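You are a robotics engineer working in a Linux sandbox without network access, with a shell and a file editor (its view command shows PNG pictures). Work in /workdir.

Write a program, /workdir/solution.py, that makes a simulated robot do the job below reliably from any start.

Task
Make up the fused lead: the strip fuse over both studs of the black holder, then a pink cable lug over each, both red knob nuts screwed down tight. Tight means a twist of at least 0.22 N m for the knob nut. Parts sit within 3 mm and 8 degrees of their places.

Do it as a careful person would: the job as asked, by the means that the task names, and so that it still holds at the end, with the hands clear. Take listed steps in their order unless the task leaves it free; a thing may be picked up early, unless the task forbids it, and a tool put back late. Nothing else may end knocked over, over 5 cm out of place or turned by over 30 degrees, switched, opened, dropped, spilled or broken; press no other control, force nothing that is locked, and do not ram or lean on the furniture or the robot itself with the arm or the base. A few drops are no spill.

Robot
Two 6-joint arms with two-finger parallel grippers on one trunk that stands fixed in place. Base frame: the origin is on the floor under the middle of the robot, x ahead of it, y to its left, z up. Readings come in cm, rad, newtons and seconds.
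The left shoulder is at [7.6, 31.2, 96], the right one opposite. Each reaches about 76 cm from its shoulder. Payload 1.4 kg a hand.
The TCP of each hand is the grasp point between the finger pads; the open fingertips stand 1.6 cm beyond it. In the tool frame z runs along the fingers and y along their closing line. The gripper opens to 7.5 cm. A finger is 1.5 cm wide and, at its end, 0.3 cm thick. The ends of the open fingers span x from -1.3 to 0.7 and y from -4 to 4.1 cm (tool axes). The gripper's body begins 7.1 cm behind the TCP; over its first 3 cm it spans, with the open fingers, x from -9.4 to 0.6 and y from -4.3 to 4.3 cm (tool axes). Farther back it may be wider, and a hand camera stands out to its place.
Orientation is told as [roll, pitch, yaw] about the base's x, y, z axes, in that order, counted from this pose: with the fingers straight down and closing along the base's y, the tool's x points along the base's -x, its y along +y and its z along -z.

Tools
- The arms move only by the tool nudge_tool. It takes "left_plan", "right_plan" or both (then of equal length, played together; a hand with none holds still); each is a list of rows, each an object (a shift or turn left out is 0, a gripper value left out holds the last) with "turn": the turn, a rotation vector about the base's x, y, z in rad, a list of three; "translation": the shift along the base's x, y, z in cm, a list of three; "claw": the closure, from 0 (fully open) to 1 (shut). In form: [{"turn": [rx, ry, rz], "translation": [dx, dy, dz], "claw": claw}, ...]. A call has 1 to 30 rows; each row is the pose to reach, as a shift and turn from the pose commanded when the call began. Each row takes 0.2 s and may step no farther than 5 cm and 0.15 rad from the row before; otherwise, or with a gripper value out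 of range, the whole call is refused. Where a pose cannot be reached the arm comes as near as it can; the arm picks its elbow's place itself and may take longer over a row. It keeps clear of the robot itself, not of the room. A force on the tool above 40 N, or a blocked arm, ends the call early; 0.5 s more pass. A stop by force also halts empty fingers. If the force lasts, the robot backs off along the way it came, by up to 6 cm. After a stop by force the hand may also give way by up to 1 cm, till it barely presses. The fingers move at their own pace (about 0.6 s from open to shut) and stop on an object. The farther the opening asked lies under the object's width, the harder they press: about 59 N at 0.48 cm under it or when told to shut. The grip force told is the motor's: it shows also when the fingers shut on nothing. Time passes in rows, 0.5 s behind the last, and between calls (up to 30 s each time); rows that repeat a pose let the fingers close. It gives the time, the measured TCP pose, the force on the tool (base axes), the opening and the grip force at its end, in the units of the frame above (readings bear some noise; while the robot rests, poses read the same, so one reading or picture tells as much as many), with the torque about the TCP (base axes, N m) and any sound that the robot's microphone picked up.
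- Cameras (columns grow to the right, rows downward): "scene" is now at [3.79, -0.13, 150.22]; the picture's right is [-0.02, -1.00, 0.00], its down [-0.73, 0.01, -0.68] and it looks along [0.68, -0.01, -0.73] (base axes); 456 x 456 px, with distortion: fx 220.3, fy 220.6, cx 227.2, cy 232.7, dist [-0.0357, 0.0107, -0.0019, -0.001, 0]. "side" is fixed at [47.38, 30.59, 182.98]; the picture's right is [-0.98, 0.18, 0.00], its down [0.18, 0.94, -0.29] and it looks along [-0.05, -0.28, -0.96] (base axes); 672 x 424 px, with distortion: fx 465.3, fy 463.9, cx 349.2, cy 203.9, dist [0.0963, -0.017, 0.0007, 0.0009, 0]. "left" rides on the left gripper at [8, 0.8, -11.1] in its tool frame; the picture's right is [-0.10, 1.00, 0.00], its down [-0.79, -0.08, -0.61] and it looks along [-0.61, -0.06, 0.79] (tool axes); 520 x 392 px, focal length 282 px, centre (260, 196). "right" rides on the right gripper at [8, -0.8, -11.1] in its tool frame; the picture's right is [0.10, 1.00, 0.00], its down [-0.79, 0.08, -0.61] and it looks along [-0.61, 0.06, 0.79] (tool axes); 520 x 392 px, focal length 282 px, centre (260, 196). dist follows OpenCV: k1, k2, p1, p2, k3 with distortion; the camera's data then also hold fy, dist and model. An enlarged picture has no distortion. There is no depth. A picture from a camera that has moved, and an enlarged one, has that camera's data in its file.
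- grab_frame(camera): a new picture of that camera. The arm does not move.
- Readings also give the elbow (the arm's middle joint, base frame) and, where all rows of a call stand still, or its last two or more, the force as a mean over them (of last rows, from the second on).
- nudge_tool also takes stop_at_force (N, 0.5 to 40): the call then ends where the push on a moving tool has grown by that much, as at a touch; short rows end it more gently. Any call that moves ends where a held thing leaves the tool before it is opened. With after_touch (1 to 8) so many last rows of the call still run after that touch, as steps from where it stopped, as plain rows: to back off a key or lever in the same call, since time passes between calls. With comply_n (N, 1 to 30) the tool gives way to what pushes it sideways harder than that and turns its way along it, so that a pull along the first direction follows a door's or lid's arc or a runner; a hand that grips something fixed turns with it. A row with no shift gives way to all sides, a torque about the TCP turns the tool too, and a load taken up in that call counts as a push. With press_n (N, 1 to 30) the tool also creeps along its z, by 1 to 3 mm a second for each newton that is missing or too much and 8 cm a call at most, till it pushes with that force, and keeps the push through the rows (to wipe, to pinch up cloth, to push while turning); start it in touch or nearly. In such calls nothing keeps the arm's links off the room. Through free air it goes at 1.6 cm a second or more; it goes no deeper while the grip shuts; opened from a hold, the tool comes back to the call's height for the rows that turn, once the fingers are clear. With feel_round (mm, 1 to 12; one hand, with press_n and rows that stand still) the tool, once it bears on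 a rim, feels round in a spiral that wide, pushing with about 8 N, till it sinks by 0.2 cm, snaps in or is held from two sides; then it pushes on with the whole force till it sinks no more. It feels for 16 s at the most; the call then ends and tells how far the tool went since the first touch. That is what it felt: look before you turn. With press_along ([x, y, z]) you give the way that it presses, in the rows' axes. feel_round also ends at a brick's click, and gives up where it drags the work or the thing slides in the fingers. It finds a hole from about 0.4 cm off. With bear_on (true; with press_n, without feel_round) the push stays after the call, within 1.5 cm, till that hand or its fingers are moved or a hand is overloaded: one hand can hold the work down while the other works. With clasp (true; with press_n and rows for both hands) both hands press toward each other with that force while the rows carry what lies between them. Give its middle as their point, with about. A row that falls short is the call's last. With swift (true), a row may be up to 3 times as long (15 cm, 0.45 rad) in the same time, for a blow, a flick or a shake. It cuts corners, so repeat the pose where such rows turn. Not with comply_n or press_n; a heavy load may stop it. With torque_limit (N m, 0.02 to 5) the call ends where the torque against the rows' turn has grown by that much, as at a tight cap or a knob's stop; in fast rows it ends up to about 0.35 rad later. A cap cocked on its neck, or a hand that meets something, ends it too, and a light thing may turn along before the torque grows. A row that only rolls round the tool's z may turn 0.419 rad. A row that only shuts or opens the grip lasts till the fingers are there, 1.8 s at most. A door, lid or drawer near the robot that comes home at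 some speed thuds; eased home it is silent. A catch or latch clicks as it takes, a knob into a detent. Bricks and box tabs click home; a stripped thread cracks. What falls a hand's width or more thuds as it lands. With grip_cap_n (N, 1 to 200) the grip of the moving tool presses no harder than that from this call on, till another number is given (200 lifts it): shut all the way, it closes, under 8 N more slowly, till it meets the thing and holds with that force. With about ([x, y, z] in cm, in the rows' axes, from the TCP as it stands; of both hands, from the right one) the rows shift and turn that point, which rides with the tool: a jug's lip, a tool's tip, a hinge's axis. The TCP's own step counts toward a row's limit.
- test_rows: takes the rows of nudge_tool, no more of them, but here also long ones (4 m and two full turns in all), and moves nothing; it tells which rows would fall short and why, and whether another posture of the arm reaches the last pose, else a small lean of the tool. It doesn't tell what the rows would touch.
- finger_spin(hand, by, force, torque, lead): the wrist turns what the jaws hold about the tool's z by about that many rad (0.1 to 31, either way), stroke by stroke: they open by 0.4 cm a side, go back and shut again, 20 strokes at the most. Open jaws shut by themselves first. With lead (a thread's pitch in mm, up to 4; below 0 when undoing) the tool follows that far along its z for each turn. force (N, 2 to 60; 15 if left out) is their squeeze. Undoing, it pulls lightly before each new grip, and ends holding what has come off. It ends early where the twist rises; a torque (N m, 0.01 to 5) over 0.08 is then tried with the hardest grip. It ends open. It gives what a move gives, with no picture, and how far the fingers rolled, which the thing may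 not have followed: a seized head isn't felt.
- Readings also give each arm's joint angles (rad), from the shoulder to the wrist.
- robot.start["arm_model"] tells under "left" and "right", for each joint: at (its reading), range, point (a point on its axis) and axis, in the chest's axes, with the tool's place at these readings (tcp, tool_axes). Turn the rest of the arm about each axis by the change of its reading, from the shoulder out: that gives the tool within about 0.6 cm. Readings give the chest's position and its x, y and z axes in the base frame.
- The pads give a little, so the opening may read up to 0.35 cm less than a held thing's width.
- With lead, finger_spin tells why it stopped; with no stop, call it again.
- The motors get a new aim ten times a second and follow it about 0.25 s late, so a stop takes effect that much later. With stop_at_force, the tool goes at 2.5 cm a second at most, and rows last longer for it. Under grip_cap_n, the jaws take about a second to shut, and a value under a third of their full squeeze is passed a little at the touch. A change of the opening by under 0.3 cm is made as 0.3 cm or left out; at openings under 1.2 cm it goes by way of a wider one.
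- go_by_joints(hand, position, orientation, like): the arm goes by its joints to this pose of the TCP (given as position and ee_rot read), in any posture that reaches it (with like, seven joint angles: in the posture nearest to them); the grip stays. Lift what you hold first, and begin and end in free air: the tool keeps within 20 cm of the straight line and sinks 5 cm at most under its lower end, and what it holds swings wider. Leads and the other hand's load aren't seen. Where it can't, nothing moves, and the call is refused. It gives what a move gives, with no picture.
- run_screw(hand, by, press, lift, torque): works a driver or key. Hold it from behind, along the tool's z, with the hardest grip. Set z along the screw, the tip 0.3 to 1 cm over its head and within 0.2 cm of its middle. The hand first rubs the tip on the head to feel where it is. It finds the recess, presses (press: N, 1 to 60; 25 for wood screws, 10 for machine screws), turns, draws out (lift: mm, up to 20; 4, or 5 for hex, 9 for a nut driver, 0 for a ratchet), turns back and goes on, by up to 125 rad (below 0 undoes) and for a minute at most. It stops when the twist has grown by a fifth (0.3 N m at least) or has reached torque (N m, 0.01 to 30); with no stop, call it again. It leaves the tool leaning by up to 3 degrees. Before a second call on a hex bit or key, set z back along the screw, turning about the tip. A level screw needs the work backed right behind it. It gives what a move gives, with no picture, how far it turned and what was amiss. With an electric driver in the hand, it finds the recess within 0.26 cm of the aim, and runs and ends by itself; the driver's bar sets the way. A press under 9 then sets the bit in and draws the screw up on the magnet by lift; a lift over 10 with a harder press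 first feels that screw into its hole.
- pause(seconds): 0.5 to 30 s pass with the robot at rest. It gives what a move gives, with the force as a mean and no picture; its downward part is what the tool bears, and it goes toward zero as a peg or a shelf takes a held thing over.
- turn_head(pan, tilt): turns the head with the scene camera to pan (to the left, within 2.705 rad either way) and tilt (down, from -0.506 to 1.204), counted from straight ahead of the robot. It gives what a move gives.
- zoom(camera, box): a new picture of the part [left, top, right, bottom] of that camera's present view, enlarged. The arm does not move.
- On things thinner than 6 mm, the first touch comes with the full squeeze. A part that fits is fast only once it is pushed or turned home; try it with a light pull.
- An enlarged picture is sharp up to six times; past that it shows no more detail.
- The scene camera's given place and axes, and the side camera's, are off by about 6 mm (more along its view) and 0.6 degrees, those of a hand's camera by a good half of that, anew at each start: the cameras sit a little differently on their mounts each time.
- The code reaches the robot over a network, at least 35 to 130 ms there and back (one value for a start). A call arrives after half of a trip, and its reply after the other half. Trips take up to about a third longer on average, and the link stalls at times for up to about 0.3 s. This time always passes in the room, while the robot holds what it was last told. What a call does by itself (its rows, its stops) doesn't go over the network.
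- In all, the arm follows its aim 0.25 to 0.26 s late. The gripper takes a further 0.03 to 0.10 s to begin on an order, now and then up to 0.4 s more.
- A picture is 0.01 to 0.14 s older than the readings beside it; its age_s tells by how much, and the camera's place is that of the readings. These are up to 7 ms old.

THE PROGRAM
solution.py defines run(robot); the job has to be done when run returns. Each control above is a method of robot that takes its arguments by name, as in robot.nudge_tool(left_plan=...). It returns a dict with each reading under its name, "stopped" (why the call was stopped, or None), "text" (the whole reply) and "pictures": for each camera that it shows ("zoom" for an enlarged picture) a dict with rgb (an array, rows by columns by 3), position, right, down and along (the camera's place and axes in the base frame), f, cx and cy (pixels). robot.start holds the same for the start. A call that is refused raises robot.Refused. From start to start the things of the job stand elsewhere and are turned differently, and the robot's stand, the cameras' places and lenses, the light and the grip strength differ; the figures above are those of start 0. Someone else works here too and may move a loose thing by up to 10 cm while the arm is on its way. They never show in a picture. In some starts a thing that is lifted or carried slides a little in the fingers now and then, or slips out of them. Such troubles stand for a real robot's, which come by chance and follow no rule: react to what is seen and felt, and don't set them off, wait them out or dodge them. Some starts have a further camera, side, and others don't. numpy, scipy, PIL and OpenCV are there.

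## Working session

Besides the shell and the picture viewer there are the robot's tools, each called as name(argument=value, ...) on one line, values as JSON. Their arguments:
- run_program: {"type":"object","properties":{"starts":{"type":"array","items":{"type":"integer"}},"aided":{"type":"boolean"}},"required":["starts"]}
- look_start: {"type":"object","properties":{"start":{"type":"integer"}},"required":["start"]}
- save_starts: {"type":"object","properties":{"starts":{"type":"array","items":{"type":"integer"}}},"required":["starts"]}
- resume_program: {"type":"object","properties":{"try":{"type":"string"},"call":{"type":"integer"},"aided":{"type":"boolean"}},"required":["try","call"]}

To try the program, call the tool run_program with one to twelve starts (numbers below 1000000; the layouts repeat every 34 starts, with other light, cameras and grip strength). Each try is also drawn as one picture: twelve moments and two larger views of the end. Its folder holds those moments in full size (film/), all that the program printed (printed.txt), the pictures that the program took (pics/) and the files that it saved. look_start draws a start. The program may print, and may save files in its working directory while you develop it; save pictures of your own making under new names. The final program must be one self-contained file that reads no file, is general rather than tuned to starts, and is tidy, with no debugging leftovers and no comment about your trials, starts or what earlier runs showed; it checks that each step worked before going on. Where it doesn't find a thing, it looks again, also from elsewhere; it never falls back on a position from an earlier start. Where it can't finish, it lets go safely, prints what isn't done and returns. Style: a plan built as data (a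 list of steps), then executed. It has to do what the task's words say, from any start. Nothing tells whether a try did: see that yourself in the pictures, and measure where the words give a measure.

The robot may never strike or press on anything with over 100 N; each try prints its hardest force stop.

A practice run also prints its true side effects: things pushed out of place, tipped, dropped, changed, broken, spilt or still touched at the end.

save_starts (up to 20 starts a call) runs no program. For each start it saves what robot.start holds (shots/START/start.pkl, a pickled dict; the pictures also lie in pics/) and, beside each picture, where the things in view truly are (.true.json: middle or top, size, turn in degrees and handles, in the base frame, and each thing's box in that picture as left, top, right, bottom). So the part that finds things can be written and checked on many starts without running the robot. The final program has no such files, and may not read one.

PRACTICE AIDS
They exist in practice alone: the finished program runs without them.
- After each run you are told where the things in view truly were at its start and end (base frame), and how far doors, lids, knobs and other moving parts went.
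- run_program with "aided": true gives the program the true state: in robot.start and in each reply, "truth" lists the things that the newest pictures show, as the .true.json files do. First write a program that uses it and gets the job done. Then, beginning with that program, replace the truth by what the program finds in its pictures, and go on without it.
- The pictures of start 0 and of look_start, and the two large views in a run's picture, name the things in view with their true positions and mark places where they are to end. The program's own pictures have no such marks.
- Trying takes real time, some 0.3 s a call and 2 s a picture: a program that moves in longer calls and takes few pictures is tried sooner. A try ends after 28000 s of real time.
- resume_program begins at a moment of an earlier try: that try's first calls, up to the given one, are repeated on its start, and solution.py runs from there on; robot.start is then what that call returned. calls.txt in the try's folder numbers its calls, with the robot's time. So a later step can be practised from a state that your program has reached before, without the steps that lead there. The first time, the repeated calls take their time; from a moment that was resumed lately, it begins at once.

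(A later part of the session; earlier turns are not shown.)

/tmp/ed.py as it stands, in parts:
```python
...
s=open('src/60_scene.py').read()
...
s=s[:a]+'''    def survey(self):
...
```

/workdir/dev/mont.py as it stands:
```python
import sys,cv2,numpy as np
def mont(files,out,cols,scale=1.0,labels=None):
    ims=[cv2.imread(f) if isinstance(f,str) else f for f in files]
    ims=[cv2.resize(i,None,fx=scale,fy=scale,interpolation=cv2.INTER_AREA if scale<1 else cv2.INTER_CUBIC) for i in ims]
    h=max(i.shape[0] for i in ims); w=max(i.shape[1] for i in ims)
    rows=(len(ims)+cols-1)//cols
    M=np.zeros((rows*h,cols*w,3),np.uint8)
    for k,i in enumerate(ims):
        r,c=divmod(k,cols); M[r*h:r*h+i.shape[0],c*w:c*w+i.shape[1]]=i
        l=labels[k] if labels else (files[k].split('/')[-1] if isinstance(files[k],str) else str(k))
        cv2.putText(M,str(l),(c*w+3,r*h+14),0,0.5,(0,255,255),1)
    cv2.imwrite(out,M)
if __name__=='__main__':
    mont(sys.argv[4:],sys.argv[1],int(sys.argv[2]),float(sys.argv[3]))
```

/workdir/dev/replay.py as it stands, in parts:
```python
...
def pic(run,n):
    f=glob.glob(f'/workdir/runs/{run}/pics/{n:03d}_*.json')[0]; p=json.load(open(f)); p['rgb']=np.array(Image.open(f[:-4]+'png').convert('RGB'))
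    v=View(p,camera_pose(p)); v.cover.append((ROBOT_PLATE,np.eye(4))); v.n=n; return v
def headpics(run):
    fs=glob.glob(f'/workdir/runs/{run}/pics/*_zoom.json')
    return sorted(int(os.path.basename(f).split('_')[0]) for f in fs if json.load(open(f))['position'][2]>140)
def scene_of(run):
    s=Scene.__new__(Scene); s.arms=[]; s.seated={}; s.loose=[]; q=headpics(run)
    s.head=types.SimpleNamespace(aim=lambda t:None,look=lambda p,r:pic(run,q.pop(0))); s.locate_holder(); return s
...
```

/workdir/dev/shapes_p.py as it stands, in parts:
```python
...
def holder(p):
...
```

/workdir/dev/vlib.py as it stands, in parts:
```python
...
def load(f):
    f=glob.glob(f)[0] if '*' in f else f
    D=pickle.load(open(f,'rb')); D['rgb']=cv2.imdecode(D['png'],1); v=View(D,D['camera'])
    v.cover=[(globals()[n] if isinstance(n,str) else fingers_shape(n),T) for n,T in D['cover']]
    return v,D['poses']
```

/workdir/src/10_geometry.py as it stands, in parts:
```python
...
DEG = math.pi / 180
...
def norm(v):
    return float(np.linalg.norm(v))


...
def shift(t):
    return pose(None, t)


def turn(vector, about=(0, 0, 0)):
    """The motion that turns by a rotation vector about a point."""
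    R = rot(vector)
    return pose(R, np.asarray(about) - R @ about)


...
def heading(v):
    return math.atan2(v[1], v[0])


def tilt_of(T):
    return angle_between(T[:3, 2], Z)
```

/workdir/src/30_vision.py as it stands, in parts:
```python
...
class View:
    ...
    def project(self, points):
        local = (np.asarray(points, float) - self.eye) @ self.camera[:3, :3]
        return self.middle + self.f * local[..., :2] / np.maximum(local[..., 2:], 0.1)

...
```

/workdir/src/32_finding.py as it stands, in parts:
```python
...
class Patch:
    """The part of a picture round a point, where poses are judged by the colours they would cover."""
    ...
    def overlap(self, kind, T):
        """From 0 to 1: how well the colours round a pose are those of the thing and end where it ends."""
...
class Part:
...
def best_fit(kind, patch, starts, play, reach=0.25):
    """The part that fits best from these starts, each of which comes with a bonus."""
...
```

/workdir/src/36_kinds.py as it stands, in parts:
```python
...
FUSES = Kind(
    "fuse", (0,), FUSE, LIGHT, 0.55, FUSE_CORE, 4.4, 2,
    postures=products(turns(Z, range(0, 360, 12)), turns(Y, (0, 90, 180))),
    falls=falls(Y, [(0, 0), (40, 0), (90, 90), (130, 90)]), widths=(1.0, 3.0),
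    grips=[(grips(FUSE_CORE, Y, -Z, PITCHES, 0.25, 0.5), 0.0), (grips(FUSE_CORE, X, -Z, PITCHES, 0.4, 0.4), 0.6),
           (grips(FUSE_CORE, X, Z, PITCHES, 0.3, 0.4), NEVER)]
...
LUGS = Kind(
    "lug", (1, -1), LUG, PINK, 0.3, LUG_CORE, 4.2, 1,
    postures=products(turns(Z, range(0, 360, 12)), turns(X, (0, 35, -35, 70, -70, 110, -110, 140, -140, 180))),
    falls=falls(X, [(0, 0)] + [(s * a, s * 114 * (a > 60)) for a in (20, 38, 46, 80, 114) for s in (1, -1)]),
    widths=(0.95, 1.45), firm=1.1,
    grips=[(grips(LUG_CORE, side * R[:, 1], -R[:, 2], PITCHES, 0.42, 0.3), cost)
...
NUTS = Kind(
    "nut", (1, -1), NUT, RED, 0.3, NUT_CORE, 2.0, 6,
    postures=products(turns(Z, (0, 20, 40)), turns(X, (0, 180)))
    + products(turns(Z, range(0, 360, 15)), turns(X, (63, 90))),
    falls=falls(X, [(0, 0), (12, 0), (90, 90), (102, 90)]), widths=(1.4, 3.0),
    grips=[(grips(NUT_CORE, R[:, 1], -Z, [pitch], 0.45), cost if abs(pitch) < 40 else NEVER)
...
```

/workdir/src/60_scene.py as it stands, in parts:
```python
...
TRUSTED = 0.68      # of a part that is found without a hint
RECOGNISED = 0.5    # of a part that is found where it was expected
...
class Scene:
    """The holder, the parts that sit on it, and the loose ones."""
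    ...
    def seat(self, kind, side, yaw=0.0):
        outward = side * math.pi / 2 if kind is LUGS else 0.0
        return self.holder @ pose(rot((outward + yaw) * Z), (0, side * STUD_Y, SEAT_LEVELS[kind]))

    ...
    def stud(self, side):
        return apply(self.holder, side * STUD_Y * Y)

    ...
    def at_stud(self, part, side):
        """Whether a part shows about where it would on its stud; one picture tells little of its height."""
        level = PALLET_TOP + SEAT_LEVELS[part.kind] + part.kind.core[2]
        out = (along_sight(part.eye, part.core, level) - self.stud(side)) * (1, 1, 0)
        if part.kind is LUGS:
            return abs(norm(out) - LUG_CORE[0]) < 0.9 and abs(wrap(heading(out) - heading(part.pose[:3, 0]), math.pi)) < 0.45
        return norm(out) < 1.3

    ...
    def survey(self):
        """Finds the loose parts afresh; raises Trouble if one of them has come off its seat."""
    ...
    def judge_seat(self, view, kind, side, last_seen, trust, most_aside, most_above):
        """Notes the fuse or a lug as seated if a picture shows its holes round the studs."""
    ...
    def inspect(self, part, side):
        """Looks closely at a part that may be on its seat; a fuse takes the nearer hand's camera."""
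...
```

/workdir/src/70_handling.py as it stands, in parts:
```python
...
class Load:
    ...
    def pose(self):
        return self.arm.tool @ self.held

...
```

```bash
cd /workdir && cat src/80_job.py; ls runs/056_start624 runs/056_start624/film; ls runs/056_start624/pics | wc -l
```

```text
# ---------------------------------------------------------------- the job

# How a part may be turned when it is put on, with costs. A lug goes on askew: along the holder it would
# rock on the holder's end, and its cable could lift the ring off the stud. Turned to the left, it is
# kept by that end from being dragged round by its nut.
SEAT_YAWS = {FUSES: {0: 0.0}, NUTS: {0: 0.0, 20: 0.0, 40: 0.0},
             LUGS: {-80: 1.0, -65: 0.8, -50: 0.7, -30: 2.7, 0: 3.8, 30: 2.3, 50: 0.0, 65: 0.1, 80: 0.3}}
SWING_AIM, SWING_LIMIT = 3.5 * DEG, 6 * DEG    # how far a lug may point off the holder's line, before and after clamping


class Job:
    """The steps. Each works toward a goal, which counts as reached only once it has been seen or felt."""

    def __init__(self, robot):
        self.scene = Scene(robot)
        self.marks = set()
        self.threads = {side: Thread() for side in NUTS.sides}
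        self.overshoot, self.snagged, self.rounds, self.regrips = {}, set(), Counter(), Counter()

    @property
    def reached(self):
        return self.marks | set(self.scene.seated)

    def prepare(self):
        self.clear_hands()
        self.scene.locate_holder()
        for arm in self.scene.arms:
            self.scene.calibrate(arm)
            arm.park()
        self.marks.add("ready")

    def in_the_way(self, part, kind, side):
        """Whether a loose part lies where the fuse or a lug has to go, or on the fuse."""
        scene, points = self.scene, part.points
        if kind is LUGS:
            return within(points, scene.holder, (-2.4, 2.4, *sorted([side, 7.3 * side]))).any()
        fuses = [other for other in scene.loose if other.kind is FUSES]
        return kind is FUSES and part.kind is not FUSES and (
            within(points, scene.holder, (-2.4, 2.4, -7.3, 7.3)).any()
            or any(within(points, fuse.pose, (-1.5, 1.5, -4.4, 4.4)).any() for fuse in fuses))

    def cable_cost(self, lug, seat, others):
        """A cost for what a lug's cable would lie on, and for a bent end that would catch behind the pallet."""
        cable = apply(seat @ inv(lug.pose), lug.cable)
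        back, along = (inv(self.scene.holder) @ seat)[:2, 0]
        lead = apply(inv(seat), cable[-1])[1] * np.sign(along) * (back > 0)
        under = [part for part in others if np.linalg.norm((part.points[:, None] - cable)[..., :2], axis=2).min() < 2.3]
        return (5.0 * len(under) + np.clip(lead - 3, 0, 6) + max(0.0, PLATE_EDGE + 5 - cable[:, 0].min())
                + 0.4 * max(0.0, apply(inv(self.scene.holder), cable)[:, 0].max() - 16))

    def move_for(self, part, sides, may_fit):
        scene, kind = self.scene, part.kind
        others = [other for other in scene.loose if other is not part]
        seats = [(scene.seat(kind, side, yaw * DEG), cost) for side in sides for yaw, cost in SEAT_YAWS[kind].items()]
        seats = [(seat, cost + (self.cable_cost(part, seat, others) if kind is LUGS else 0.0)) for seat, cost in seats]
        return plan_move(part, seats, scene.arms, scene.obstacles(others), scene.obstacles(), scene.holder,
                         may_fit, 2.0 + self.regrips[kind])

    def first_move(self, part, side):
        """A far view tells a pose only roughly, so a part that seems just out of reach is still worth a visit."""
        seen, inward = part.pose, unit((self.scene.holder[:3, 3] - part.core) * (1, 1, 0))
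        for distance in (0, 0.6, 1.2, 1.8):
            part.place(shift(distance * inward) @ seen)
            move = self.move_for(part, [side], True)
            if move:
                return move
        part.place(seen)
        return None

    def next_move(self, kind, side):
        """Clears the way first; of the parts that could be fitted, one that is in the way goes first."""
        scene = self.scene
        hindering = [part for part in scene.loose if self.in_the_way(part, kind, side)]
        moves = [self.first_move(part, side) for part in scene.loose if part.kind is kind]
        move = min(filter(None, moves), key=lambda m: m.cost - 3 * any(m.part is p for p in hindering), default=None)
        for part in hindering:
            if not move or part is not move.part:
                aside = self.move_for(part, scene.free_sides(part.kind), False)
                if aside:
                    return aside, False
        if not move:
            raise Trouble(f"no {kind.name} is to be seen within reach")
        return move, True

    def go_to_part(self, kind, side):
        """Brings a hand over the part that has to be moved next; returns the move as it looks from there."""
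        move, may_fit = self.next_move(kind, side)
        for _ in range(4):
            part = move.part
            with move.arm.attempt(move.tool):
                approach(self.scene, move)
            move = self.move_for(part, [side] if may_fit else self.scene.free_sides(part.kind), may_fit)
            if not move:
                raise Trouble(f"the {part.kind.name} lies out of reach")
            if move.arm.is_over(move.tool):
                return move
        raise Trouble("the part looks different each time")

    def fit(self, kind, side):
        """Makes one move toward getting a part onto its seat."""
        scene = self.scene
        scene.survey()
        if kind is LUGS and (NUTS, side) in scene.seated:
            return self.unscrew(side)
        for part in scene.loose:
            if part.kind is kind is not NUTS and scene.at_stud(part, side):
                with suppress(Trouble):
                    scene.inspect(part, side)
                scene.park()
        if (kind, side) in scene.seated:
            return
        if not any(part.kind is kind for part in scene.loose):
            scene.search(kind)
        move = self.go_to_part(kind, side)
        with move.arm.attempt(move.tool):
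            if move.drags:
                return drag_clear(move)
            carry_out(scene, move, side)
        if move.fits and kind is NUTS:
            self.threads[side] = Thread(strokes=1)
            self.marks -= {("down", side), ("straight", side), ("tight", side)}
            scene.swing(side)
        elif move.fits:
            with move.arm.attempt(move.goal @ move.grip):
                scene.check_seat(move.arm, kind, side, move.goal)
        else:
            self.regrips[move.part.kind] += 1

    def unscrew(self, side):
        """Frees a nut that has no lug under it; it is then moved aside like any loose part."""
        with Screwing(self.scene, side, self.threads[side]) as screwing:
            screwing.ease(int(self.threads[side].strokes) + 4)
        del self.scene.seated[NUTS, side]

    def run_down(self, side):
        """Screws a nut all the way down; it drags its lug round on the way, so it is eased again by one stroke."""
        self.scene.survey()
        with Screwing(self.scene, side, self.threads[side]) as screwing:
            screwing.screw_down()
            screwing.ease()
        self.marks.add(("down", side))

    def give_play(self, side):
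        """Eases the nut over a lug whose sleeve has snagged on the holder's end."""
        self.snagged.add(side)
        with Screwing(self.scene, side, self.threads[side]) as screwing:
            screwing.ease()

    def straighten(self, side):
        """Leads the lug back once; the cable gives, so the hand aims beyond by what was missing the last time."""
        swing = self.scene.swing(side)
        if abs(swing) < SWING_AIM:
            return self.marks.add(("straight", side))
        near = abs(swing) < 4 * SWING_LIMIT
        if side in self.overshoot and near:
            self.overshoot[side] = float(np.clip(self.overshoot[side] - 0.8 * swing, -0.3, 0.3))
        elif side in self.overshoot:
            self.give_play(side)
        angle = self.overshoot.setdefault(side, 0.0) - swing - math.copysign(0.05, swing)
        if not swing_lug(self.scene, side, angle, LIFTING_FORK if side in self.snagged and not near else LEVEL_FORK):
            del self.overshoot[side]
            self.give_play(side)

    def tighten(self, side):
        """Gives the nut its twist; if that has turned the lug, the lug is to be set straight again."""
        scene = self.scene
        scene.swing(side)
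        with Screwing(scene, side, self.threads[side]) as screwing:
            screwing.screw_down()
        if abs(scene.swing(side)) > SWING_LIMIT and ("straight", side) in self.marks and self.rounds[side] < 2:
            self.rounds[side] += 1
            self.marks -= {("down", side), ("straight", side)}
        elif scene.nut_height(side) > 0.25:
            raise Trouble("the nut is not down")
        else:
            self.marks.add(("tight", side))

    def check(self):
        self.scene.survey()
        self.marks.add("checked")

    def clear_hands(self):
        """Lets go close over the bench, lifts the hands off the work and stands them aside."""
        scene = self.scene
        for arm in scene.arms:
            if arm.holds and scene.ground and arm.tool[2, 3] > CARRY_LEVEL - 5:
                with suppress(Trouble):
                    floor = scene.obstacles().fixed.widened(3).height(arm.tool[:3, 3])
                    arm.slide(shift(min(0.0, floor + 4 - arm.tool[2, 3]) * Z), 1.0)
            if arm.tool[2, 3] < CARRY_LEVEL - 2:
                with suppress(Trouble):
                    arm.set_gap(max(arm.gap, min(arm.gap + 1.3, NUTS.opening)), grip_cap_n=200)
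                with suppress(Trouble):
                    arm.withdraw(4)
            with suppress(Trouble):
                arm.park()
            with suppress(Trouble):
                arm.resync()


@dataclass(frozen=True)
class Step:
    name: str
    goal: object
    action: object
    arguments: tuple = ()
    needed: bool = True    # whether the job has to stop if the goal is not reached


PLAN = [
    Step("find the holder and calibrate the hands", "ready", Job.prepare),
    Step("put the fuse over both studs", (FUSES, 0), Job.fit, (FUSES, 0)),
    Step("put a lug over the left stud", (LUGS, 1), Job.fit, (LUGS, 1)),
    Step("put a lug over the right stud", (LUGS, -1), Job.fit, (LUGS, -1)),
    Step("start a nut on the left stud", (NUTS, 1), Job.fit, (NUTS, 1)),
    Step("start a nut on the right stud", (NUTS, -1), Job.fit, (NUTS, -1)),
    Step("run the left nut down", ("down", 1), Job.run_down, (1,)),
    Step("set the left lug straight", ("straight", 1), Job.straighten, (1,), needed=False),
    Step("run the right nut down", ("down", -1), Job.run_down, (-1,)),
    Step("set the right lug straight", ("straight", -1), Job.straighten, (-1,), needed=False),
    Step("tighten the left nut", ("tight", 1), Job.tighten, (1,)),
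    Step("tighten the right nut", ("tight", -1), Job.tighten, (-1,)),
    Step("check the lead with the hands clear", "checked", Job.check),
]
PATIENCE = 16    # attempts at a step; one that fails as an earlier one did counts for more


def run(robot):
    job, attempts, troubles = Job(robot), Counter(), Counter()
    while True:
        undone = [step for step in PLAN if step.goal not in job.reached]
        step = next((step for step in undone if step.needed or attempts[step] < PATIENCE), None)
        if step is None or attempts[step] >= PATIENCE:
            break
        attempts[step] += 1
        try:
            step.action(job, *step.arguments)
        except Trouble as trouble:
            print(f"Trying to {step.name}: {trouble}.")
            attempts[step] += troubles[step, str(trouble)]
            troubles[step, str(trouble)] += 1
            job.clear_hands()
    if undone:
        job.clear_hands()
    print("Not done: " + "; ".join(step.name for step in undone) + "." if undone else "The fused lead is made up.")
runs/056_start624:
calls.txt
film
film.png
pics
printed.txt
solution.py

runs/056_start624/film:
00_0s.png
01_20s.png
02_41s.png
03_73s.png
04_96s.png
05_113s.png
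06_147s.png
07_174s.png
08_219s.png
09_283s.png
10_332s.png
11_408s.png
334
```

View /workdir/runs/056_start624/film.png

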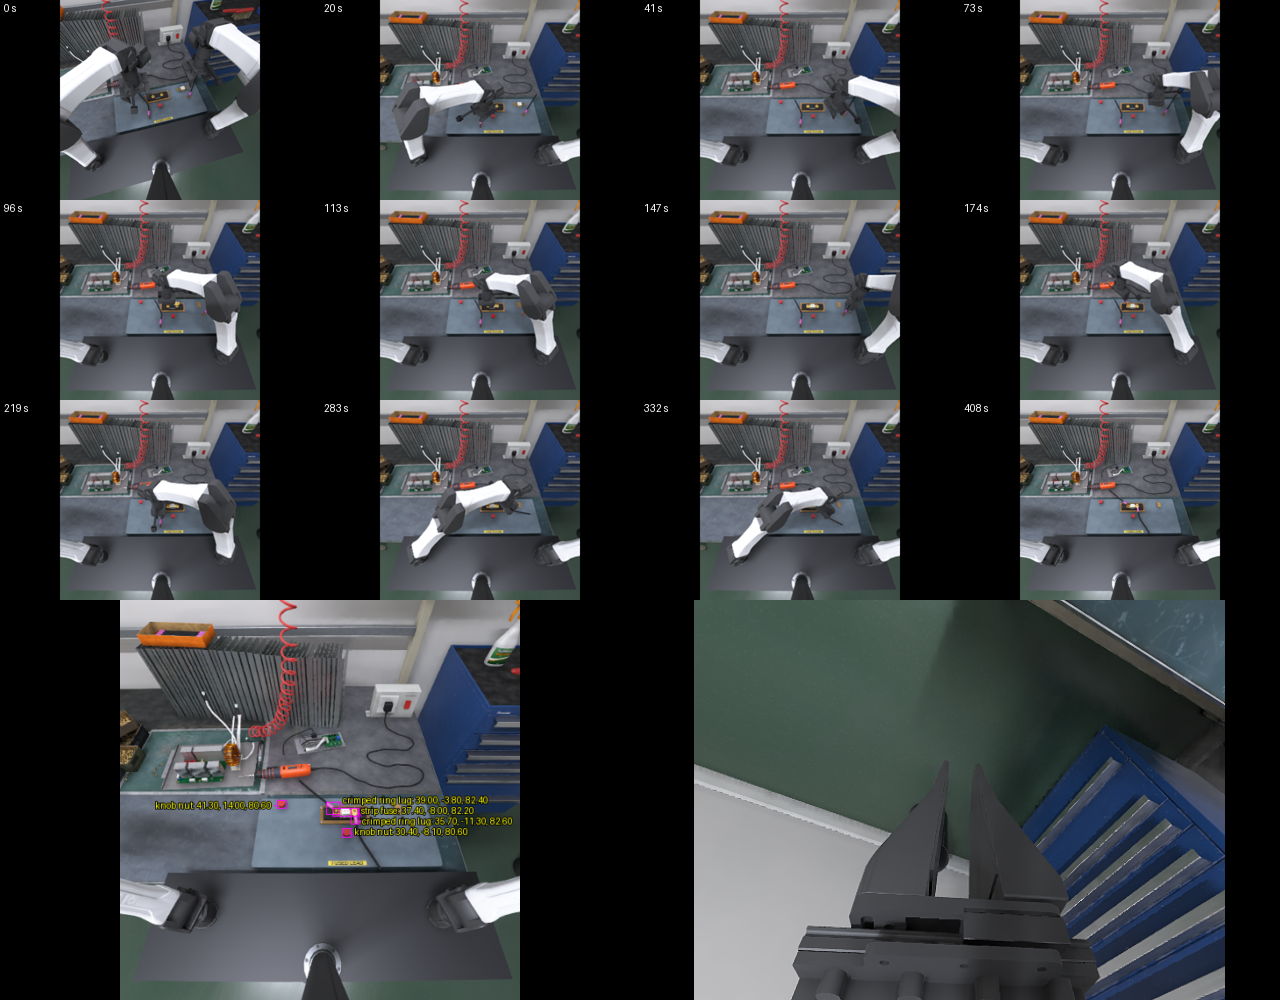

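```bash
cd /workdir && cat dev/u4.py dev/replay.py; cat /tmp/t543.py; python3 dev/u4.py 056_start624 60 260 | cut -c1-110
```

```text
import glob,json,os,sys
d='/workdir/runs/'+sys.argv[1]
pc=[l.split() for l in open(d+'/calls.txt') if l.split()[-1] in('zoom','grab_frame')]
fs=[f for f in sorted(glob.glob(d+'/pics/*.json'),key=lambda f:int(os.path.basename(f).split('_')[0])) if not os.path.basename(f).startswith('000')]
out=[];head=False
for c,f in zip(pc,fs):
    n=int(os.path.basename(f).split('_')[0]); p=json.load(open(f))['position']
    if int(sys.argv[2])<=n<=int(sys.argv[3]): out.append((f'{n}' if head else f'\n[call {c[0]} {c[1]}s] H{n}') if p[2]>140 else f'{n}:%.0f,%.0f,%.0f'%tuple(p))
    head=p[2]>140
print(' '.join(out))
import sys,json,glob,types,os
sys.path.insert(0,'/workdir')
from solution import *
from PIL import Image
np.set_printoptions(precision=2,suppress=True,linewidth=200)
def pic(run,n):
    f=glob.glob(f'/workdir/runs/{run}/pics/{n:03d}_*.json')[0]; p=json.load(open(f)); p['rgb']=np.array(Image.open(f[:-4]+'png').convert('RGB'))
    v=View(p,camera_pose(p)); v.cover.append((ROBOT_PLATE,np.eye(4))); v.n=n; return v
def headpics(run):
    fs=glob.glob(f'/workdir/runs/{run}/pics/*_zoom.json')
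    return sorted(int(os.path.basename(f).split('_')[0]) for f in fs if json.load(open(f))['position'][2]>140)
def scene_of(run):
    s=Scene.__new__(Scene); s.arms=[]; s.seated={}; s.loose=[]; q=headpics(run)
    s.head=types.SimpleNamespace(aim=lambda t:None,look=lambda p,r:pic(run,q.pop(0))); s.locate_holder(); return s
def feed(s,run,ns):
    def look(p,r):
        vs=[pic(run,n) for n in ns]; p=np.array(p,float)
        return min(vs,key=lambda v:norm(v.project(p)-v.size/2)/v.size[0]+abs(math.log(v.size[0]/2/v.scale(p)/max(r,6.5))))
    s.head.look=look
exec(open('/workdir/dev/replay.py').read())
run='052_start543'; s=scene_of(run); print(s.holder[:3,3]); eye=np.array([4.,0,150])
cu=Scene.close_up
def close_up(self,kind,*a,**k):
    p=cu(self,kind,*a,**k)
    if kind is LUGS:
        sd=1 if p.core[1]>s.holder[1,3] else -1
        out=(along_sight(p.eye,p.core,PALLET_TOP+LUG_LEVEL+SLEEVE_Z)-s.stud(sd))[:2]
        print('  ',p.core,'yaw',round(heading(p.pose[:3,0])/DEG),'tilt',round(tilt_of(p.pose)/DEG),round(p.trust,2),s.at_stud(p,sd),'out %.2f %.0f'%(norm(out),heading(out)/DEG))
    return p
Scene.close_up=close_up
for first in (340,482,596,713,851):
    s.seated={}; s.seated[FUSES,0]=Part(FUSES,s.seat(FUSES,0),.9,eye)
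    for side in (1,-1): s.seated[LUGS,side]=Part(LUGS,s.seat(LUGS,side,-side*50*DEG),.8,eye)
    q=[n for n in headpics(run) if n>=first]; s.head.look=lambda p,r:pic(run,q.pop(0))
    try: s.survey(); print(first,'ok')
    except Trouble as t: print(first,t)
    print([(k.name,sd,round(p.trust,2)) for (k,sd),p in s.seated.items()])
65:38,-16,97 74:37,-16,96 78:38,-16,96 81:38,-16,94 87:38,-16,96 
[call 71 127.2s] H90 91 92 93 94 95 96 99:27,-26,97 106:27,-26,94 114:27,-26,96 123:34,-9,98 132:34,-9,96 137:
[call 121 206.5s] H148 149 150 151 152 153 154 157:18,4,97 163:18,3,95 
[call 147 249.8s] H177 178 179 180 181 182 183 185:19,0,97 192:20,1,95 197:19,1,96 204:41,-6,97 207:41,-6,96 2
[call 206 344.0s] H241 242 243 244 245 246 247 248 251 252 253 255 256 257 258 259 260
```

```bash
cd /workdir && P=runs/056_start624/pics; python3 dev/mont.py m624.png 4 0.7 $P/24[1-8]_zoom.png && cat > /tmp/t624.py <<'E'
exec(open('/workdir/dev/replay.py').read())
run='056_start624'; s=scene_of(run); print(s.holder[:3,3],heading(s.holder[:3,0])/DEG); eye=np.array([4.,0,150])
print([n for n in headpics(run) if n>=241])
o=Scene.off_seat
def off_seat(self,part,side):
    m,a=o(self,part,side); print('   judge',side,'trust %.2f miss %.2f above %.2f tilt %.2f yaw %.0f'%(part.trust,norm(m),a,tilt_of(part.pose),heading(part.pose[:3,0])/DEG),m); return m,a
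Scene.off_seat=off_seat
s.seated={}; s.seated[FUSES,0]=Part(FUSES,s.seat(FUSES,0),.9,eye)
s.seated[LUGS,1]=Part(LUGS,s.seat(LUGS,1,-50*DEG),.8,eye)
s.seated[LUGS,-1]=Part(LUGS,s.seat(LUGS,-1,-80*DEG),.8,eye)
q=[n for n in headpics(run) if n>=241]; s.head.look=lambda p,r:pic(run,q.pop(0))
try: s.survey(); print('ok')
except Trouble as t: print(t)
print([(k.name,sd,round(p.trust,2)) for (k,sd),p in s.seated.items()])
for p in s.loose: print(p.kind.name,p.pose[:3,3],heading(p.pose[:3,0])/DEG,tilt_of(p.pose),p.trust)
E
python3 /tmp/t624.py
```

```text
[37.35 -8.8  79.4 ] 0.205254937992051
[241, 242, 243, 244, 245, 246, 247, 248, 251, 252, 253, 255, 256, 257, 258, 259, 260, 261, 262, 263, 264, 265, 266, 267, 270, 271, 272, 273, 274, 275, 276, 277, 278, 279, 280, 281, 282, 283, 284, 285, 289, 290, 291, 292, 293, 294, 295, 296, 297, 298, 299, 300, 301, 302, 303, 304, 307, 308, 309, 310, 311, 312, 313, 314, 315, 316, 317, 318, 319, 320, 321, 323, 326, 327, 328, 329, 330, 331, 332, 333, 334, 335, 336, 337, 338, 339, 340, 341, 344, 345, 346, 347, 348, 349, 350, 351]
   judge 1 trust 0.84 miss 0.08 above 0.35 tilt 0.32 yaw 44 [0.08 0.   0.  ]
   judge -1 trust 0.87 miss 0.23 above 1.59 tilt 0.54 yaw -170 [-0.23 -0.    0.  ]
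a part has left its seat
[('fuse', 0, 0.9), ('lug', 1, np.float64(0.84))]
lug [ 38.06 -12.15  81.75] -173.5737337474238 2.8736506812380873 0.8174859600899975
nut [40.93 13.29 79.68] 32.144121291622376 0.02960500215501358 0.9234524933351678
nut [30.05 -8.92 79.78] 48.64758722151675 0.02448485015593591 0.9111152864943988
```

View /workdir/m624.png

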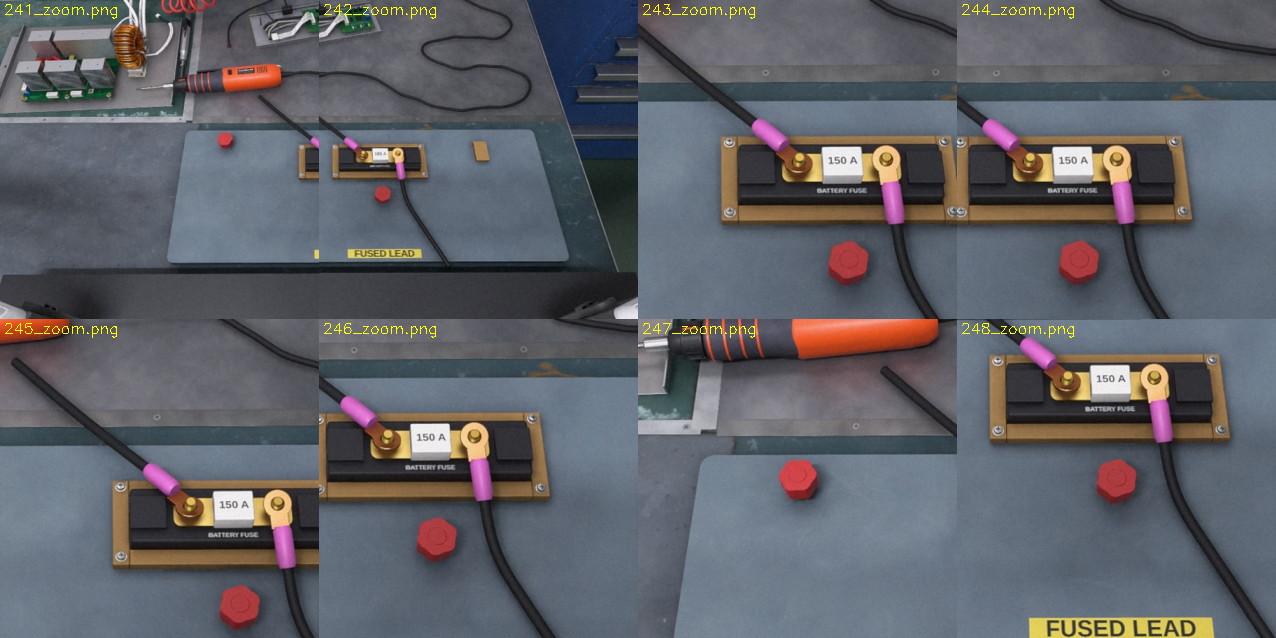

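```bash
cd /workdir; cat >> /tmp/t624.py <<'E'
for i in range(6):
    if not q: break
    try: s.survey(); print('ok')
    except Trouble as t: print(t); continue
    for part in s.loose:
        if part.kind is LUGS and s.at_stud(part,-1): print('inspect'); s.inspect(part,-1)
E
python3 /tmp/t624.py | tail -22; cat src/25_parts.py | head -40; cat src/32_finding.py; cat dev/surveys.py; ls dev /tmp/*.py
```

```text
nut [30.05 -8.92 79.78] 48.64758722151675 0.02448485015593591 0.9111152864943988
   judge 1 trust 0.84 miss 0.02 above 0.47 tilt 0.28 yaw 42 [0.02 0.02 0.  ]
ok
inspect
   judge -1 trust 0.87 miss 0.23 above 1.54 tilt 0.49 yaw -171 [-0.23  0.01  0.  ]
   judge 1 trust 0.84 miss 0.10 above 0.69 tilt 0.33 yaw 43 [-0.09  0.04  0.  ]
   judge -1 trust 0.87 miss 0.23 above 1.59 tilt 0.54 yaw -170 [-0.23 -0.    0.  ]
a part has left its seat
   judge 1 trust 0.84 miss 0.02 above 0.48 tilt 0.28 yaw 42 [0.01 0.02 0.  ]
ok
inspect
   judge -1 trust 0.87 miss 0.21 above 1.52 tilt 0.49 yaw -171 [-0.21  0.01  0.  ]
   judge 1 trust 0.85 miss 0.08 above 0.34 tilt 0.32 yaw 44 [ 0.08 -0.    0.  ]
   judge -1 trust 0.87 miss 0.23 above 1.59 tilt 0.54 yaw -170 [-0.23  0.    0.  ]
a part has left its seat
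   judge 1 trust 0.84 miss 0.03 above 0.48 tilt 0.29 yaw 42 [0.02 0.02 0.  ]
ok
inspect
   judge -1 trust 0.86 miss 0.11 above 1.33 tilt 0.53 yaw -170 [-0.11 -0.04  0.  ]
   judge 1 trust 0.84 miss 0.10 above 0.69 tilt 0.33 yaw 43 [-0.1   0.04  0.  ]
   judge -1 trust 0.87 miss 0.22 above 1.58 tilt 0.55 yaw -170 [-0.22 -0.    0.  ]
a part has left its seat
# ---------------------------------------------------------------- the things of the job

STUD_Y, STUD_RADIUS, STUD_TOP, PAD_TOP = 3.05, 0.386, 3.87, 2.25
FRAME = (3.41, 8.54, 0.77)           # half widths and height of the wooden frame round the holder
HOLE_RADIUS = 0.455
FUSE_TAB, FUSE_BODY = 0.136, (1.16, 1.4, -0.115, 1.18)
LUG_RING, LUG_TAB = 0.977, 0.244
SLEEVE_RADIUS, SLEEVE_SPAN, SLEEVE_Z = 0.645, (1.573, 4.465), 0.625
CABLE_RADIUS, CABLE_LENGTH = 0.46, 16.5
KNOB_RADIUS, KNOB_LOBE, KNOB_SPAN, BUSH_RADIUS = 1.31, 0.066, (1.16, 2.4), 0.787


def holder_shape():
    """Origin on the pallet between the studs, y along the holder."""
    shape = Shape()
    shape.solid(prism(rectangle(-FRAME[0], FRAME[0], -FRAME[1], FRAME[1]), 0, FRAME[2]), WARM, step=0.4)
    shape.edges(prism(rectangle(-2.22, 2.22, -7.3, 7.3), 0, FRAME[2]), hole=True, step=0.4, skip=(0,))
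    body = [at_height(rectangle(d - 2.25, 2.25 - d, d - 7.3, 7.3 - d), z)
            for d, z in ((0, 0), (0, 1.4), (0.225, 1.925), (0.75, 2.15))]
    shape.solid(body, DARK, creases=False, step=0.4)
    stud = [(STUD_RADIUS, PAD_TOP), (STUD_RADIUS, STUD_TOP - 0.14), (STUD_RADIUS - 0.14, STUD_TOP)]
    for side in (-1, 1):
        shape.solid(lathe([(1.094, 2.15), (1.094, PAD_TOP)], 0, side * STUD_Y), WARM, creases=False)
        shape.solid(lathe(stud, 0, side * STUD_Y, 24), WARM, creases=False, skip=(0,))
        shape.solid(prism(rectangle(-1.3, 1.3, *sorted([side * 4.73, side * 7.25])), 2.15, 2.44),
                    DARK, creases=False, step=0.4, skip=(0,))
    return shape


def with_fuse(shape, level):
    """Adds a fuse along y, with the middle of the strip's underside at a level over the origin."""
    holes, span = [(0, side * STUD_Y, HOLE_RADIUS) for side in (-1, 1)], (level, level + FUSE_TAB)
    shape.solid(prism(rectangle(-1.1, 1.1, -4.24, 4.24, 0.53), *span), WARM, holes, creases=False)
    for x, y, radius in holes:
        shape.edges(prism(circle(radius, x, y, 24), *span), WARM, hole=True, creases=False)
    wide, long, low, high = FUSE_BODY
    body = [at_height(rectangle(d - wide, wide - d, d - long, long - d), level + z)
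            for d, z in ((0, low), (0, high - 0.1), (0.1, high))]
    return shape.solid(body, LIGHT, creases=False)

# ---------------------------------------------------------------- finding things by their colours

class Patch:
    """The part of a picture round a point, where poses are judged by the colours they would cover."""

    SCALE, SLACK = 10, 10    # pixels for each cm, and how many of them a guess may be off

    def __init__(self, view, point, radius):
        self.view, self.middle = view, view.project(point)
        self.half, self.step = int(radius * self.SCALE) + self.SLACK, view.scale(point) / self.SCALE
        span = np.arange(-self.half, self.half + 1) * self.step
        pixels = np.stack(np.meshgrid(span, span), -1) + self.middle
        hidden = self.blank()
        for shape, T in view.cover:
            view.paint(shape, T, hidden, self.place)
        self.open = ((hidden == 0) & view.inside(pixels, 0)).astype(np.float32)
        self.tints = {cue: sample(tint, pixels) * self.open for cue, tint in view.tints.items()}

    def blank(self):
        return np.zeros((2 * self.half + 1,) * 2, np.uint8)

    def place(self, pixels):
        return (pixels - self.middle) / self.step + self.half

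    def slide(self, kind, T):
        """The pose shifted on its level to where its colours fit best, and their gain there."""
        painted = self.view.paint(kind.shape, T, self.blank(), self.place)
        inner = painted[self.SLACK:-self.SLACK, self.SLACK:-self.SLACK]
        gain = sum(cv2.matchTemplate(2 * self.tints[cue] - self.open, (inner == 1 + cue).astype(np.float32), cv2.TM_CCORR)
                   for cue in (kind.cue, WARM))
        _, best, _, at = cv2.minMaxLoc(gain)
        core = apply(T, kind.core)
        moved = self.view.on_level(self.view.project(core) + (np.array(at) - self.SLACK) * self.step, core[2])
        return best, shift(moved - core) @ T

    def overlap(self, kind, T):
        """From 0 to 1: how well the colours round a pose are those of the thing and end where it ends."""
        painted = self.view.paint(kind.shape, T, self.blank(), self.place)
        near = cv2.dilate(painted, cv2.getStructuringElement(cv2.MORPH_ELLIPSE, (13, 13))) > 0
        both, either = 0.0, 0.5 * self.SCALE ** 2
        for cue, spill in ((kind.cue, 1.0), (WARM, 0.4)):
            inside = painted == 1 + cue
            both += self.tints[cue][inside].sum()
            either += self.open[inside].sum() + spill * self.tints[cue][near & (painted == 0)].sum()
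        return float(both / either)


@dataclass
class Part:
    kind: "Kind"
    pose: np.ndarray
    trust: float
    eye: np.ndarray    # from where it was found
    skew: np.ndarray = field(default_factory=lambda: np.zeros(3))    # how far a hand finds it from there
    visits: int = 0    # how often a hand has come over it

    def __post_init__(self):
        self.cable = apply(self.pose, STRAIGHT_CABLE if self.kind is LUGS else np.zeros((0, 3)))

    def place(self, T):
        self.pose, self.cable = T, apply(T @ inv(self.pose), self.cable)

    @property
    def core(self):
        return apply(self.pose, self.kind.core)

    @property
    def tools(self):
        return self.kind.tools_for(self.pose)

    @property
    def points(self):
        return np.concatenate([apply(self.pose, self.kind.shape.corners), self.cable])


def spots(kind, view, scale):
    """The pixels at which the colour of a kind of part is thickest."""
    thick = cv2.GaussianBlur(view.tints[kind.cue], (0, 0), 0.5 * scale)
    width = 2 * int(1.6 * scale) + 1
    peaks = (thick == cv2.dilate(thick, np.ones((width, width), np.uint8))) & (thick > kind.thickness)
    return list(cv2.connectedComponentsWithStats(peaks.astype(np.uint8))[3][1:])


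def best_fit(kind, patch, starts, play, reach=0.25):
    """The part that fits best from these starts, each of which comes with a bonus."""
    parts = []
    for bonus, T in starts:
        fit = fit_shape(kind.shape, T, [patch.view], reach, play)
        trust = bonus + 0.7 * patch.overlap(kind, fit.pose) + 0.5 * fit.match
        parts.append(Part(kind, fit.pose, trust, patch.view.eye))
    return max(parts, key=lambda part: part.trust)


def identify(kind, view, pixel, ground, guesses=(), finalists=4):
    """The part that best explains the picture at a pixel, lying on the ground or like one of the guesses."""
    lying = []
    for R in kind.postures:
        rise = (R @ kind.core)[2] - (kind.shape.corners @ R[2]).min()
        lying.append(pose(R, ground.meet(view, pixel, rise) - R @ kind.core))
    patch, starts = Patch(view, apply(lying[0], kind.core), kind.radius + 0.7), []
    for T in guesses:
        core = apply(T, kind.core)
        if norm(view.project(core) - pixel) < 2.5 * view.scale(core):
            starts.append((0.03, patch.slide(kind, shift(view.on_level(pixel, core[2]) - core) @ T)[1]))
    wanted = len(starts) + finalists
    for _, T in sorted((patch.slide(kind, T) for T in lying), key=lambda found: -found[0]):
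        if len(starts) < wanted and all(kind.differ(T, other) for _, other in starts):
            starts.append((0.02 * (tilt_of(T) < 0.1), T))
    return best_fit(kind, patch, starts, (0.5, 0.5, 0.25, 0.12, 0.12, 0.2))


def find_holder(shape, view, guess, doubt):
    """Fits the holder to a picture in which it may lie so many cm from the guess."""
    count, scale = round(doubt / 0.6), view.scale(guess[:3, 3])
    starts = []
    for steps in itertools.product(range(-count, count + 1), repeat=2):
        T = shift(view.camera[:3, :2] @ steps * 0.6) @ guess
        _, _, pixels, normals, lengths, cues = contour(shape, T, view)
        if len(pixels) > 10:
            starts.append((find_edges(view, pixels, normals, cues, 0.3 * scale)[1] @ lengths / lengths.sum(), T))
    starts = [T for _, T in sorted(starts, key=lambda start: -start[0])[:4]]
    plays = np.repeat([(1, 0.06), (1, 0.005)], 3, 1) * np.clip(doubt, 0.5, 1)
    fits = [fit_shape(shape, T, [view], min(doubt, 0.5), play, guess) for T in starts for play in plays]
    for fit in fits:    # in a view of a part of it, a turn can pass for a shift
        fit.match -= 0.4 * gap_between(fit.pose, guess)[1]
    return max(fits, key=lambda fit: fit.match, default=Fit(guess, 0.0, 0.0))


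class Grid:
    """Square cells over the bench; rows go along x and columns along y."""

    CELL, CORNER, SIZE = 0.25, np.array([0.0, -70.0]), np.array([360, 560])

    @classmethod
    def index(cls, points):
        cells = np.rint((np.asarray(points)[..., :2] - cls.CORNER) / cls.CELL).astype(int)
        return cells[..., 0].clip(0, cls.SIZE[0] - 1), cells[..., 1].clip(0, cls.SIZE[1] - 1)

    @classmethod
    def centres(cls, z):
        cells = np.moveaxis(np.indices(cls.SIZE), 0, -1) * cls.CELL + cls.CORNER
        return np.concatenate([cells, np.full((*cls.SIZE, 1), z)], -1)


def from_above(views, cue, z):
    """One colour of the pictures, laid on the grid at a height."""
    total, count = 0.0, 1e-6
    for view in views:
        pixels = view.project(Grid.centres(z))
        total, count = total + sample(view.tints[cue], pixels) * view.inside(pixels), count + view.inside(pixels)
    return (total / count).astype(np.float32)


def holder_guesses(views):
    """Poses at which a wooden frame lies round a black body, the likeliest first."""
    warm, dark = from_above(views, WARM, PALLET_TOP + FRAME[2]), from_above(views, DARK, PALLET_TOP + 2)
    cells = np.moveaxis(np.mgrid[-44:45, -44:45], 0, -1) * Grid.CELL
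    found = []
    for yaw in np.arange(-90, 90, 5) * DEG:
        x, y = np.moveaxis(np.abs(cells @ rot(yaw * Z)[:2, :2]), -1, 0)
        body, frame, rim = ((x < 2.2) & (y < 7.3), (x < FRAME[0]) & (y < FRAME[1]), (x < 4.6) & (y < 9.8))
        share = lambda area: (area / area.sum()).astype(np.float32)
        gain = (cv2.filter2D(warm, -1, share(frame & ~body) - share(rim & ~frame))
                + cv2.filter2D(dark, -1, share(body) - share(rim & ~frame)))
        _, best, _, (column, row) = cv2.minMaxLoc(gain)
        found.append((best, pose(rot(yaw * Z), (*(Grid.CORNER + Grid.CELL * np.array([row, column])), PALLET_TOP))))
    return [T for _, T in sorted(found, key=lambda guess: -guess[0])[:2]]


def trace_cable(lug, dark, ground):
    """Follows the dark line that leaves a lug's sleeve; a point for each cm, draped over the ground."""
    ridge = cv2.GaussianBlur(dark, (0, 0), 1.2) - 0.8 * cv2.GaussianBlur(dark, (0, 0), 5)
    start, bends = apply(lug, (SLEEVE_SPAN[1], 0, SLEEVE_Z)), np.array([0, 0.06, -0.06, 0.2, -0.2, 0.45, -0.45])
    paths, ways, gains = start[None, None, :2], np.array([heading(lug[:3, 0])]), np.zeros(1)
    for _ in range(int(CABLE_LENGTH)):
        ways = (ways[:, None] + bends).ravel()
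        paths = np.repeat(paths, len(bends), 0)
        ends = paths[:, -1] + np.c_[np.cos(ways), np.sin(ways)]
        gains = (gains[:, None] - 0.15 * np.abs(bends) - 1.2 * bends ** 2).ravel() + ridge[Grid.index(ends)]
        kept = np.argsort(-gains)[:300]
        paths, ways, gains = np.concatenate([paths, ends[:, None]], 1)[kept], ways[kept], gains[kept]
    under = np.r_[start[2], ground.height(paths[0, 1:]) + CABLE_RADIUS]
    steps = np.arange(len(under))
    return np.c_[paths[0], (under - 0.3 * np.abs(steps[:, None] - steps)).max(1)]


import os; os.environ['OMP_NUM_THREADS']=os.environ['OPENBLAS_NUM_THREADS']='1'
exec(open('/workdir/dev/replay.py').read())
cv2.setNumThreads(1)
def one(run):
    out=[]; s=scene_of(run); eye=np.array([4.,0,150]); hp=headpics(run)
    F={n:json.load(open(f'/workdir/runs/{run}/pics/{n:03d}_zoom.json'))['f'] for n in hp}
    seen=[]; cu=Scene.close_up
    def close_up(kind,*a,**k):
        p=cu(s,kind,*a,**k); seen.append(p); return p
    s.close_up=close_up
    for i,n in enumerate(hp[3:-3],3):
        if not(F[n]<800 and F[hp[i+1]]<800 and F[hp[i+2]]>800): continue
        grp=hp[i:i+2]
        for m in hp[i+2:]:
            if F[m]<800 or m-grp[-1]>2: break
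            grp.append(m)
        if len(grp)<4: continue
        s.seated={(FUSES,0):Part(FUSES,s.seat(FUSES,0),.9,eye)}; seen.clear()
        for side in (1,-1): s.seated[LUGS,side]=Part(LUGS,s.seat(LUGS,side,50*DEG),.8,eye)
        q=list(grp); s.head.look=lambda p,r:pic(run,q.pop(0) if len(q)>1 else q[0])
        views=s.overview()
        if any(norm(v.project(s.stud(sd)+3.5*Z)-v.size/2)>15 for sd,v in((1,pic(run,grp[2])),(-1,pic(run,grp[3])))): continue
        for side in (1,-1): s.look_at_stud(side)
        if len(s.seated_parts(NUTS))<2: continue
        tr=[s.seated[k,sd].trust for k in(LUGS,NUTS) for sd in(1,-1)]
        s.collect(LUGS,views,s.head.look,7)
        odd=[f"{p.trust:.2f}{'LOOSE' if s.off_studs([p]) else 'same'}" for p in seen if p.trust>.55 and not any(s.at_stud(p,sd) for sd in(1,-1))]
        out.append((min(tr[:2]),min(tr[2:]),odd))
    return f"{run} n{len(out)} lug{min([o[0] for o in out],default=0):.2f} nut{min([o[1] for o in out],default=0):.2f} {sum([o[2] for o in out],[])}"
runs=[os.path.basename(d) for a in sys.argv[1:] for d in sorted(glob.glob(f'/workdir/runs/{a}*'))]
with multiprocessing.Pool() as P:
    for r in P.imap(one,runs): print(r,flush=True)
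/tmp/a.py
/tmp/b.py
/tmp/ed.py
/tmp/p.py
/tmp/t.py
/tmp/t543.py
/tmp/t624.py

dev:
a1.py
base.py
c1.py
c2.py
c3.py
c4.py
c5.py
dbg.py
e1.py
e2.py
e3.py
e4.py
e5.py
ev.sh
fk.sh
fork.py
kin0.py
lay.py
lay2.py
log.py
m1.png
m2.png
mont.py
names.py
peek.py
r1.py
r2.py
r3.py
r4.py
r5.py
r6.py
replay.py
s1.py
shapes_p.py
stop.py
sub.py
surveys.py
t1.py
t2.py
t3.py
t4.py
t5.py
t5_old.py
t6.py
u1.py
u1_0.pkl
u1_1.pkl
u2.py
u2_0.pkl
u2_1.pkl
u3.py
u4.py
v.py
vlib.py
vlib_old.py
w1.py
w2.py
w3.py
w4.py
w5.py
w6.py
x1.py
x2.py
x3.py
x4.py
x5.py
x6.py
x7.py
y1.py
y2.py
y3.py
y4.py
y5.py
y6.py
y7.py
y8.py
z1.py
z2.py
z3.py
z4.py
z5.py
z6.py
z7.py
z8.py
z9.py
```

```bash
cd /workdir && nproc && cat > dev/seats.py <<'E'
import os; os.environ['OMP_NUM_THREADS']=os.environ['OPENBLAS_NUM_THREADS']='1'
exec(open('/workdir/dev/replay.py').read())
cv2.setNumThreads(1)
import multiprocessing,pickle
def one(run):
    out=[]; s=scene_of(run); eye=np.array([4.,0,150]); hp=headpics(run)
    F={n:json.load(open(f'/workdir/runs/{run}/pics/{n:03d}_zoom.json'))['f'] for n in hp}
    got=[]
    def off_seat(part,side):
        got.append(Part(part.kind,part.pose.copy(),part.trust,part.eye)); return Scene.off_seat(s,part,side)
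    s.off_seat=off_seat
    for i,n in enumerate(hp[3:-3],3):
        if not(F[n]<800 and F[hp[i+1]]<800 and F[hp[i+2]]>800): continue
        both=0
        for side in (1,-1):
            middle=s.stud(side)+3.5*Z
            vs=[v for v in (pic(run,m) for m in hp[i+2:i+4] if F[m]>800) if norm(v.project(middle)-v.size/2)<15]
            if not vs: continue
            view=vs[0]
            starts = [(0, shift(-drop * Z) @ s.seat(NUTS, side, yaw * DEG)) for drop in (0, 0.4, 0.8) for yaw in (0, 30)]
            if best_fit(NUTS, Patch(view, middle, 3), starts, (0.01, 0.1, 0.4, 0.01, 0.01, 0.2), 0.15).trust>=RECOGNISED: both+=1; continue
            patch=Patch(view,middle,5.5)
            last=max([shift(.3*Z)@s.seat(LUGS,side,y)@turn(.25*Y) for y in np.arange(-150,151,4)*DEG],key=lambda T:patch.overlap(LUGS,T))
            with suppress(Trouble): s.judge_seat(view,LUGS,side,last,TRUSTED,.28,1.55)
            p=got[-1]; out.append((run,view.n,side,p.trust,p.pose,p.eye,s.seat(LUGS,side)))
        if both==2: break
    return out
runs=[os.path.basename(d) for a in sys.argv[1:] for d in sorted(glob.glob(f'/workdir/runs/{a}*'))]
with multiprocessing.Pool() as P: res=sum(P.map(one,runs,1),[])
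pickle.dump(res,open('/tmp/seats.pkl','wb')); print(len(res))
E
time timeout 560 python3 dev/seats.py 043 047 048 052 053 056
```

```text
2
465
real	2m11.440s
user	3m42.728s
sys	0m5.515s
```

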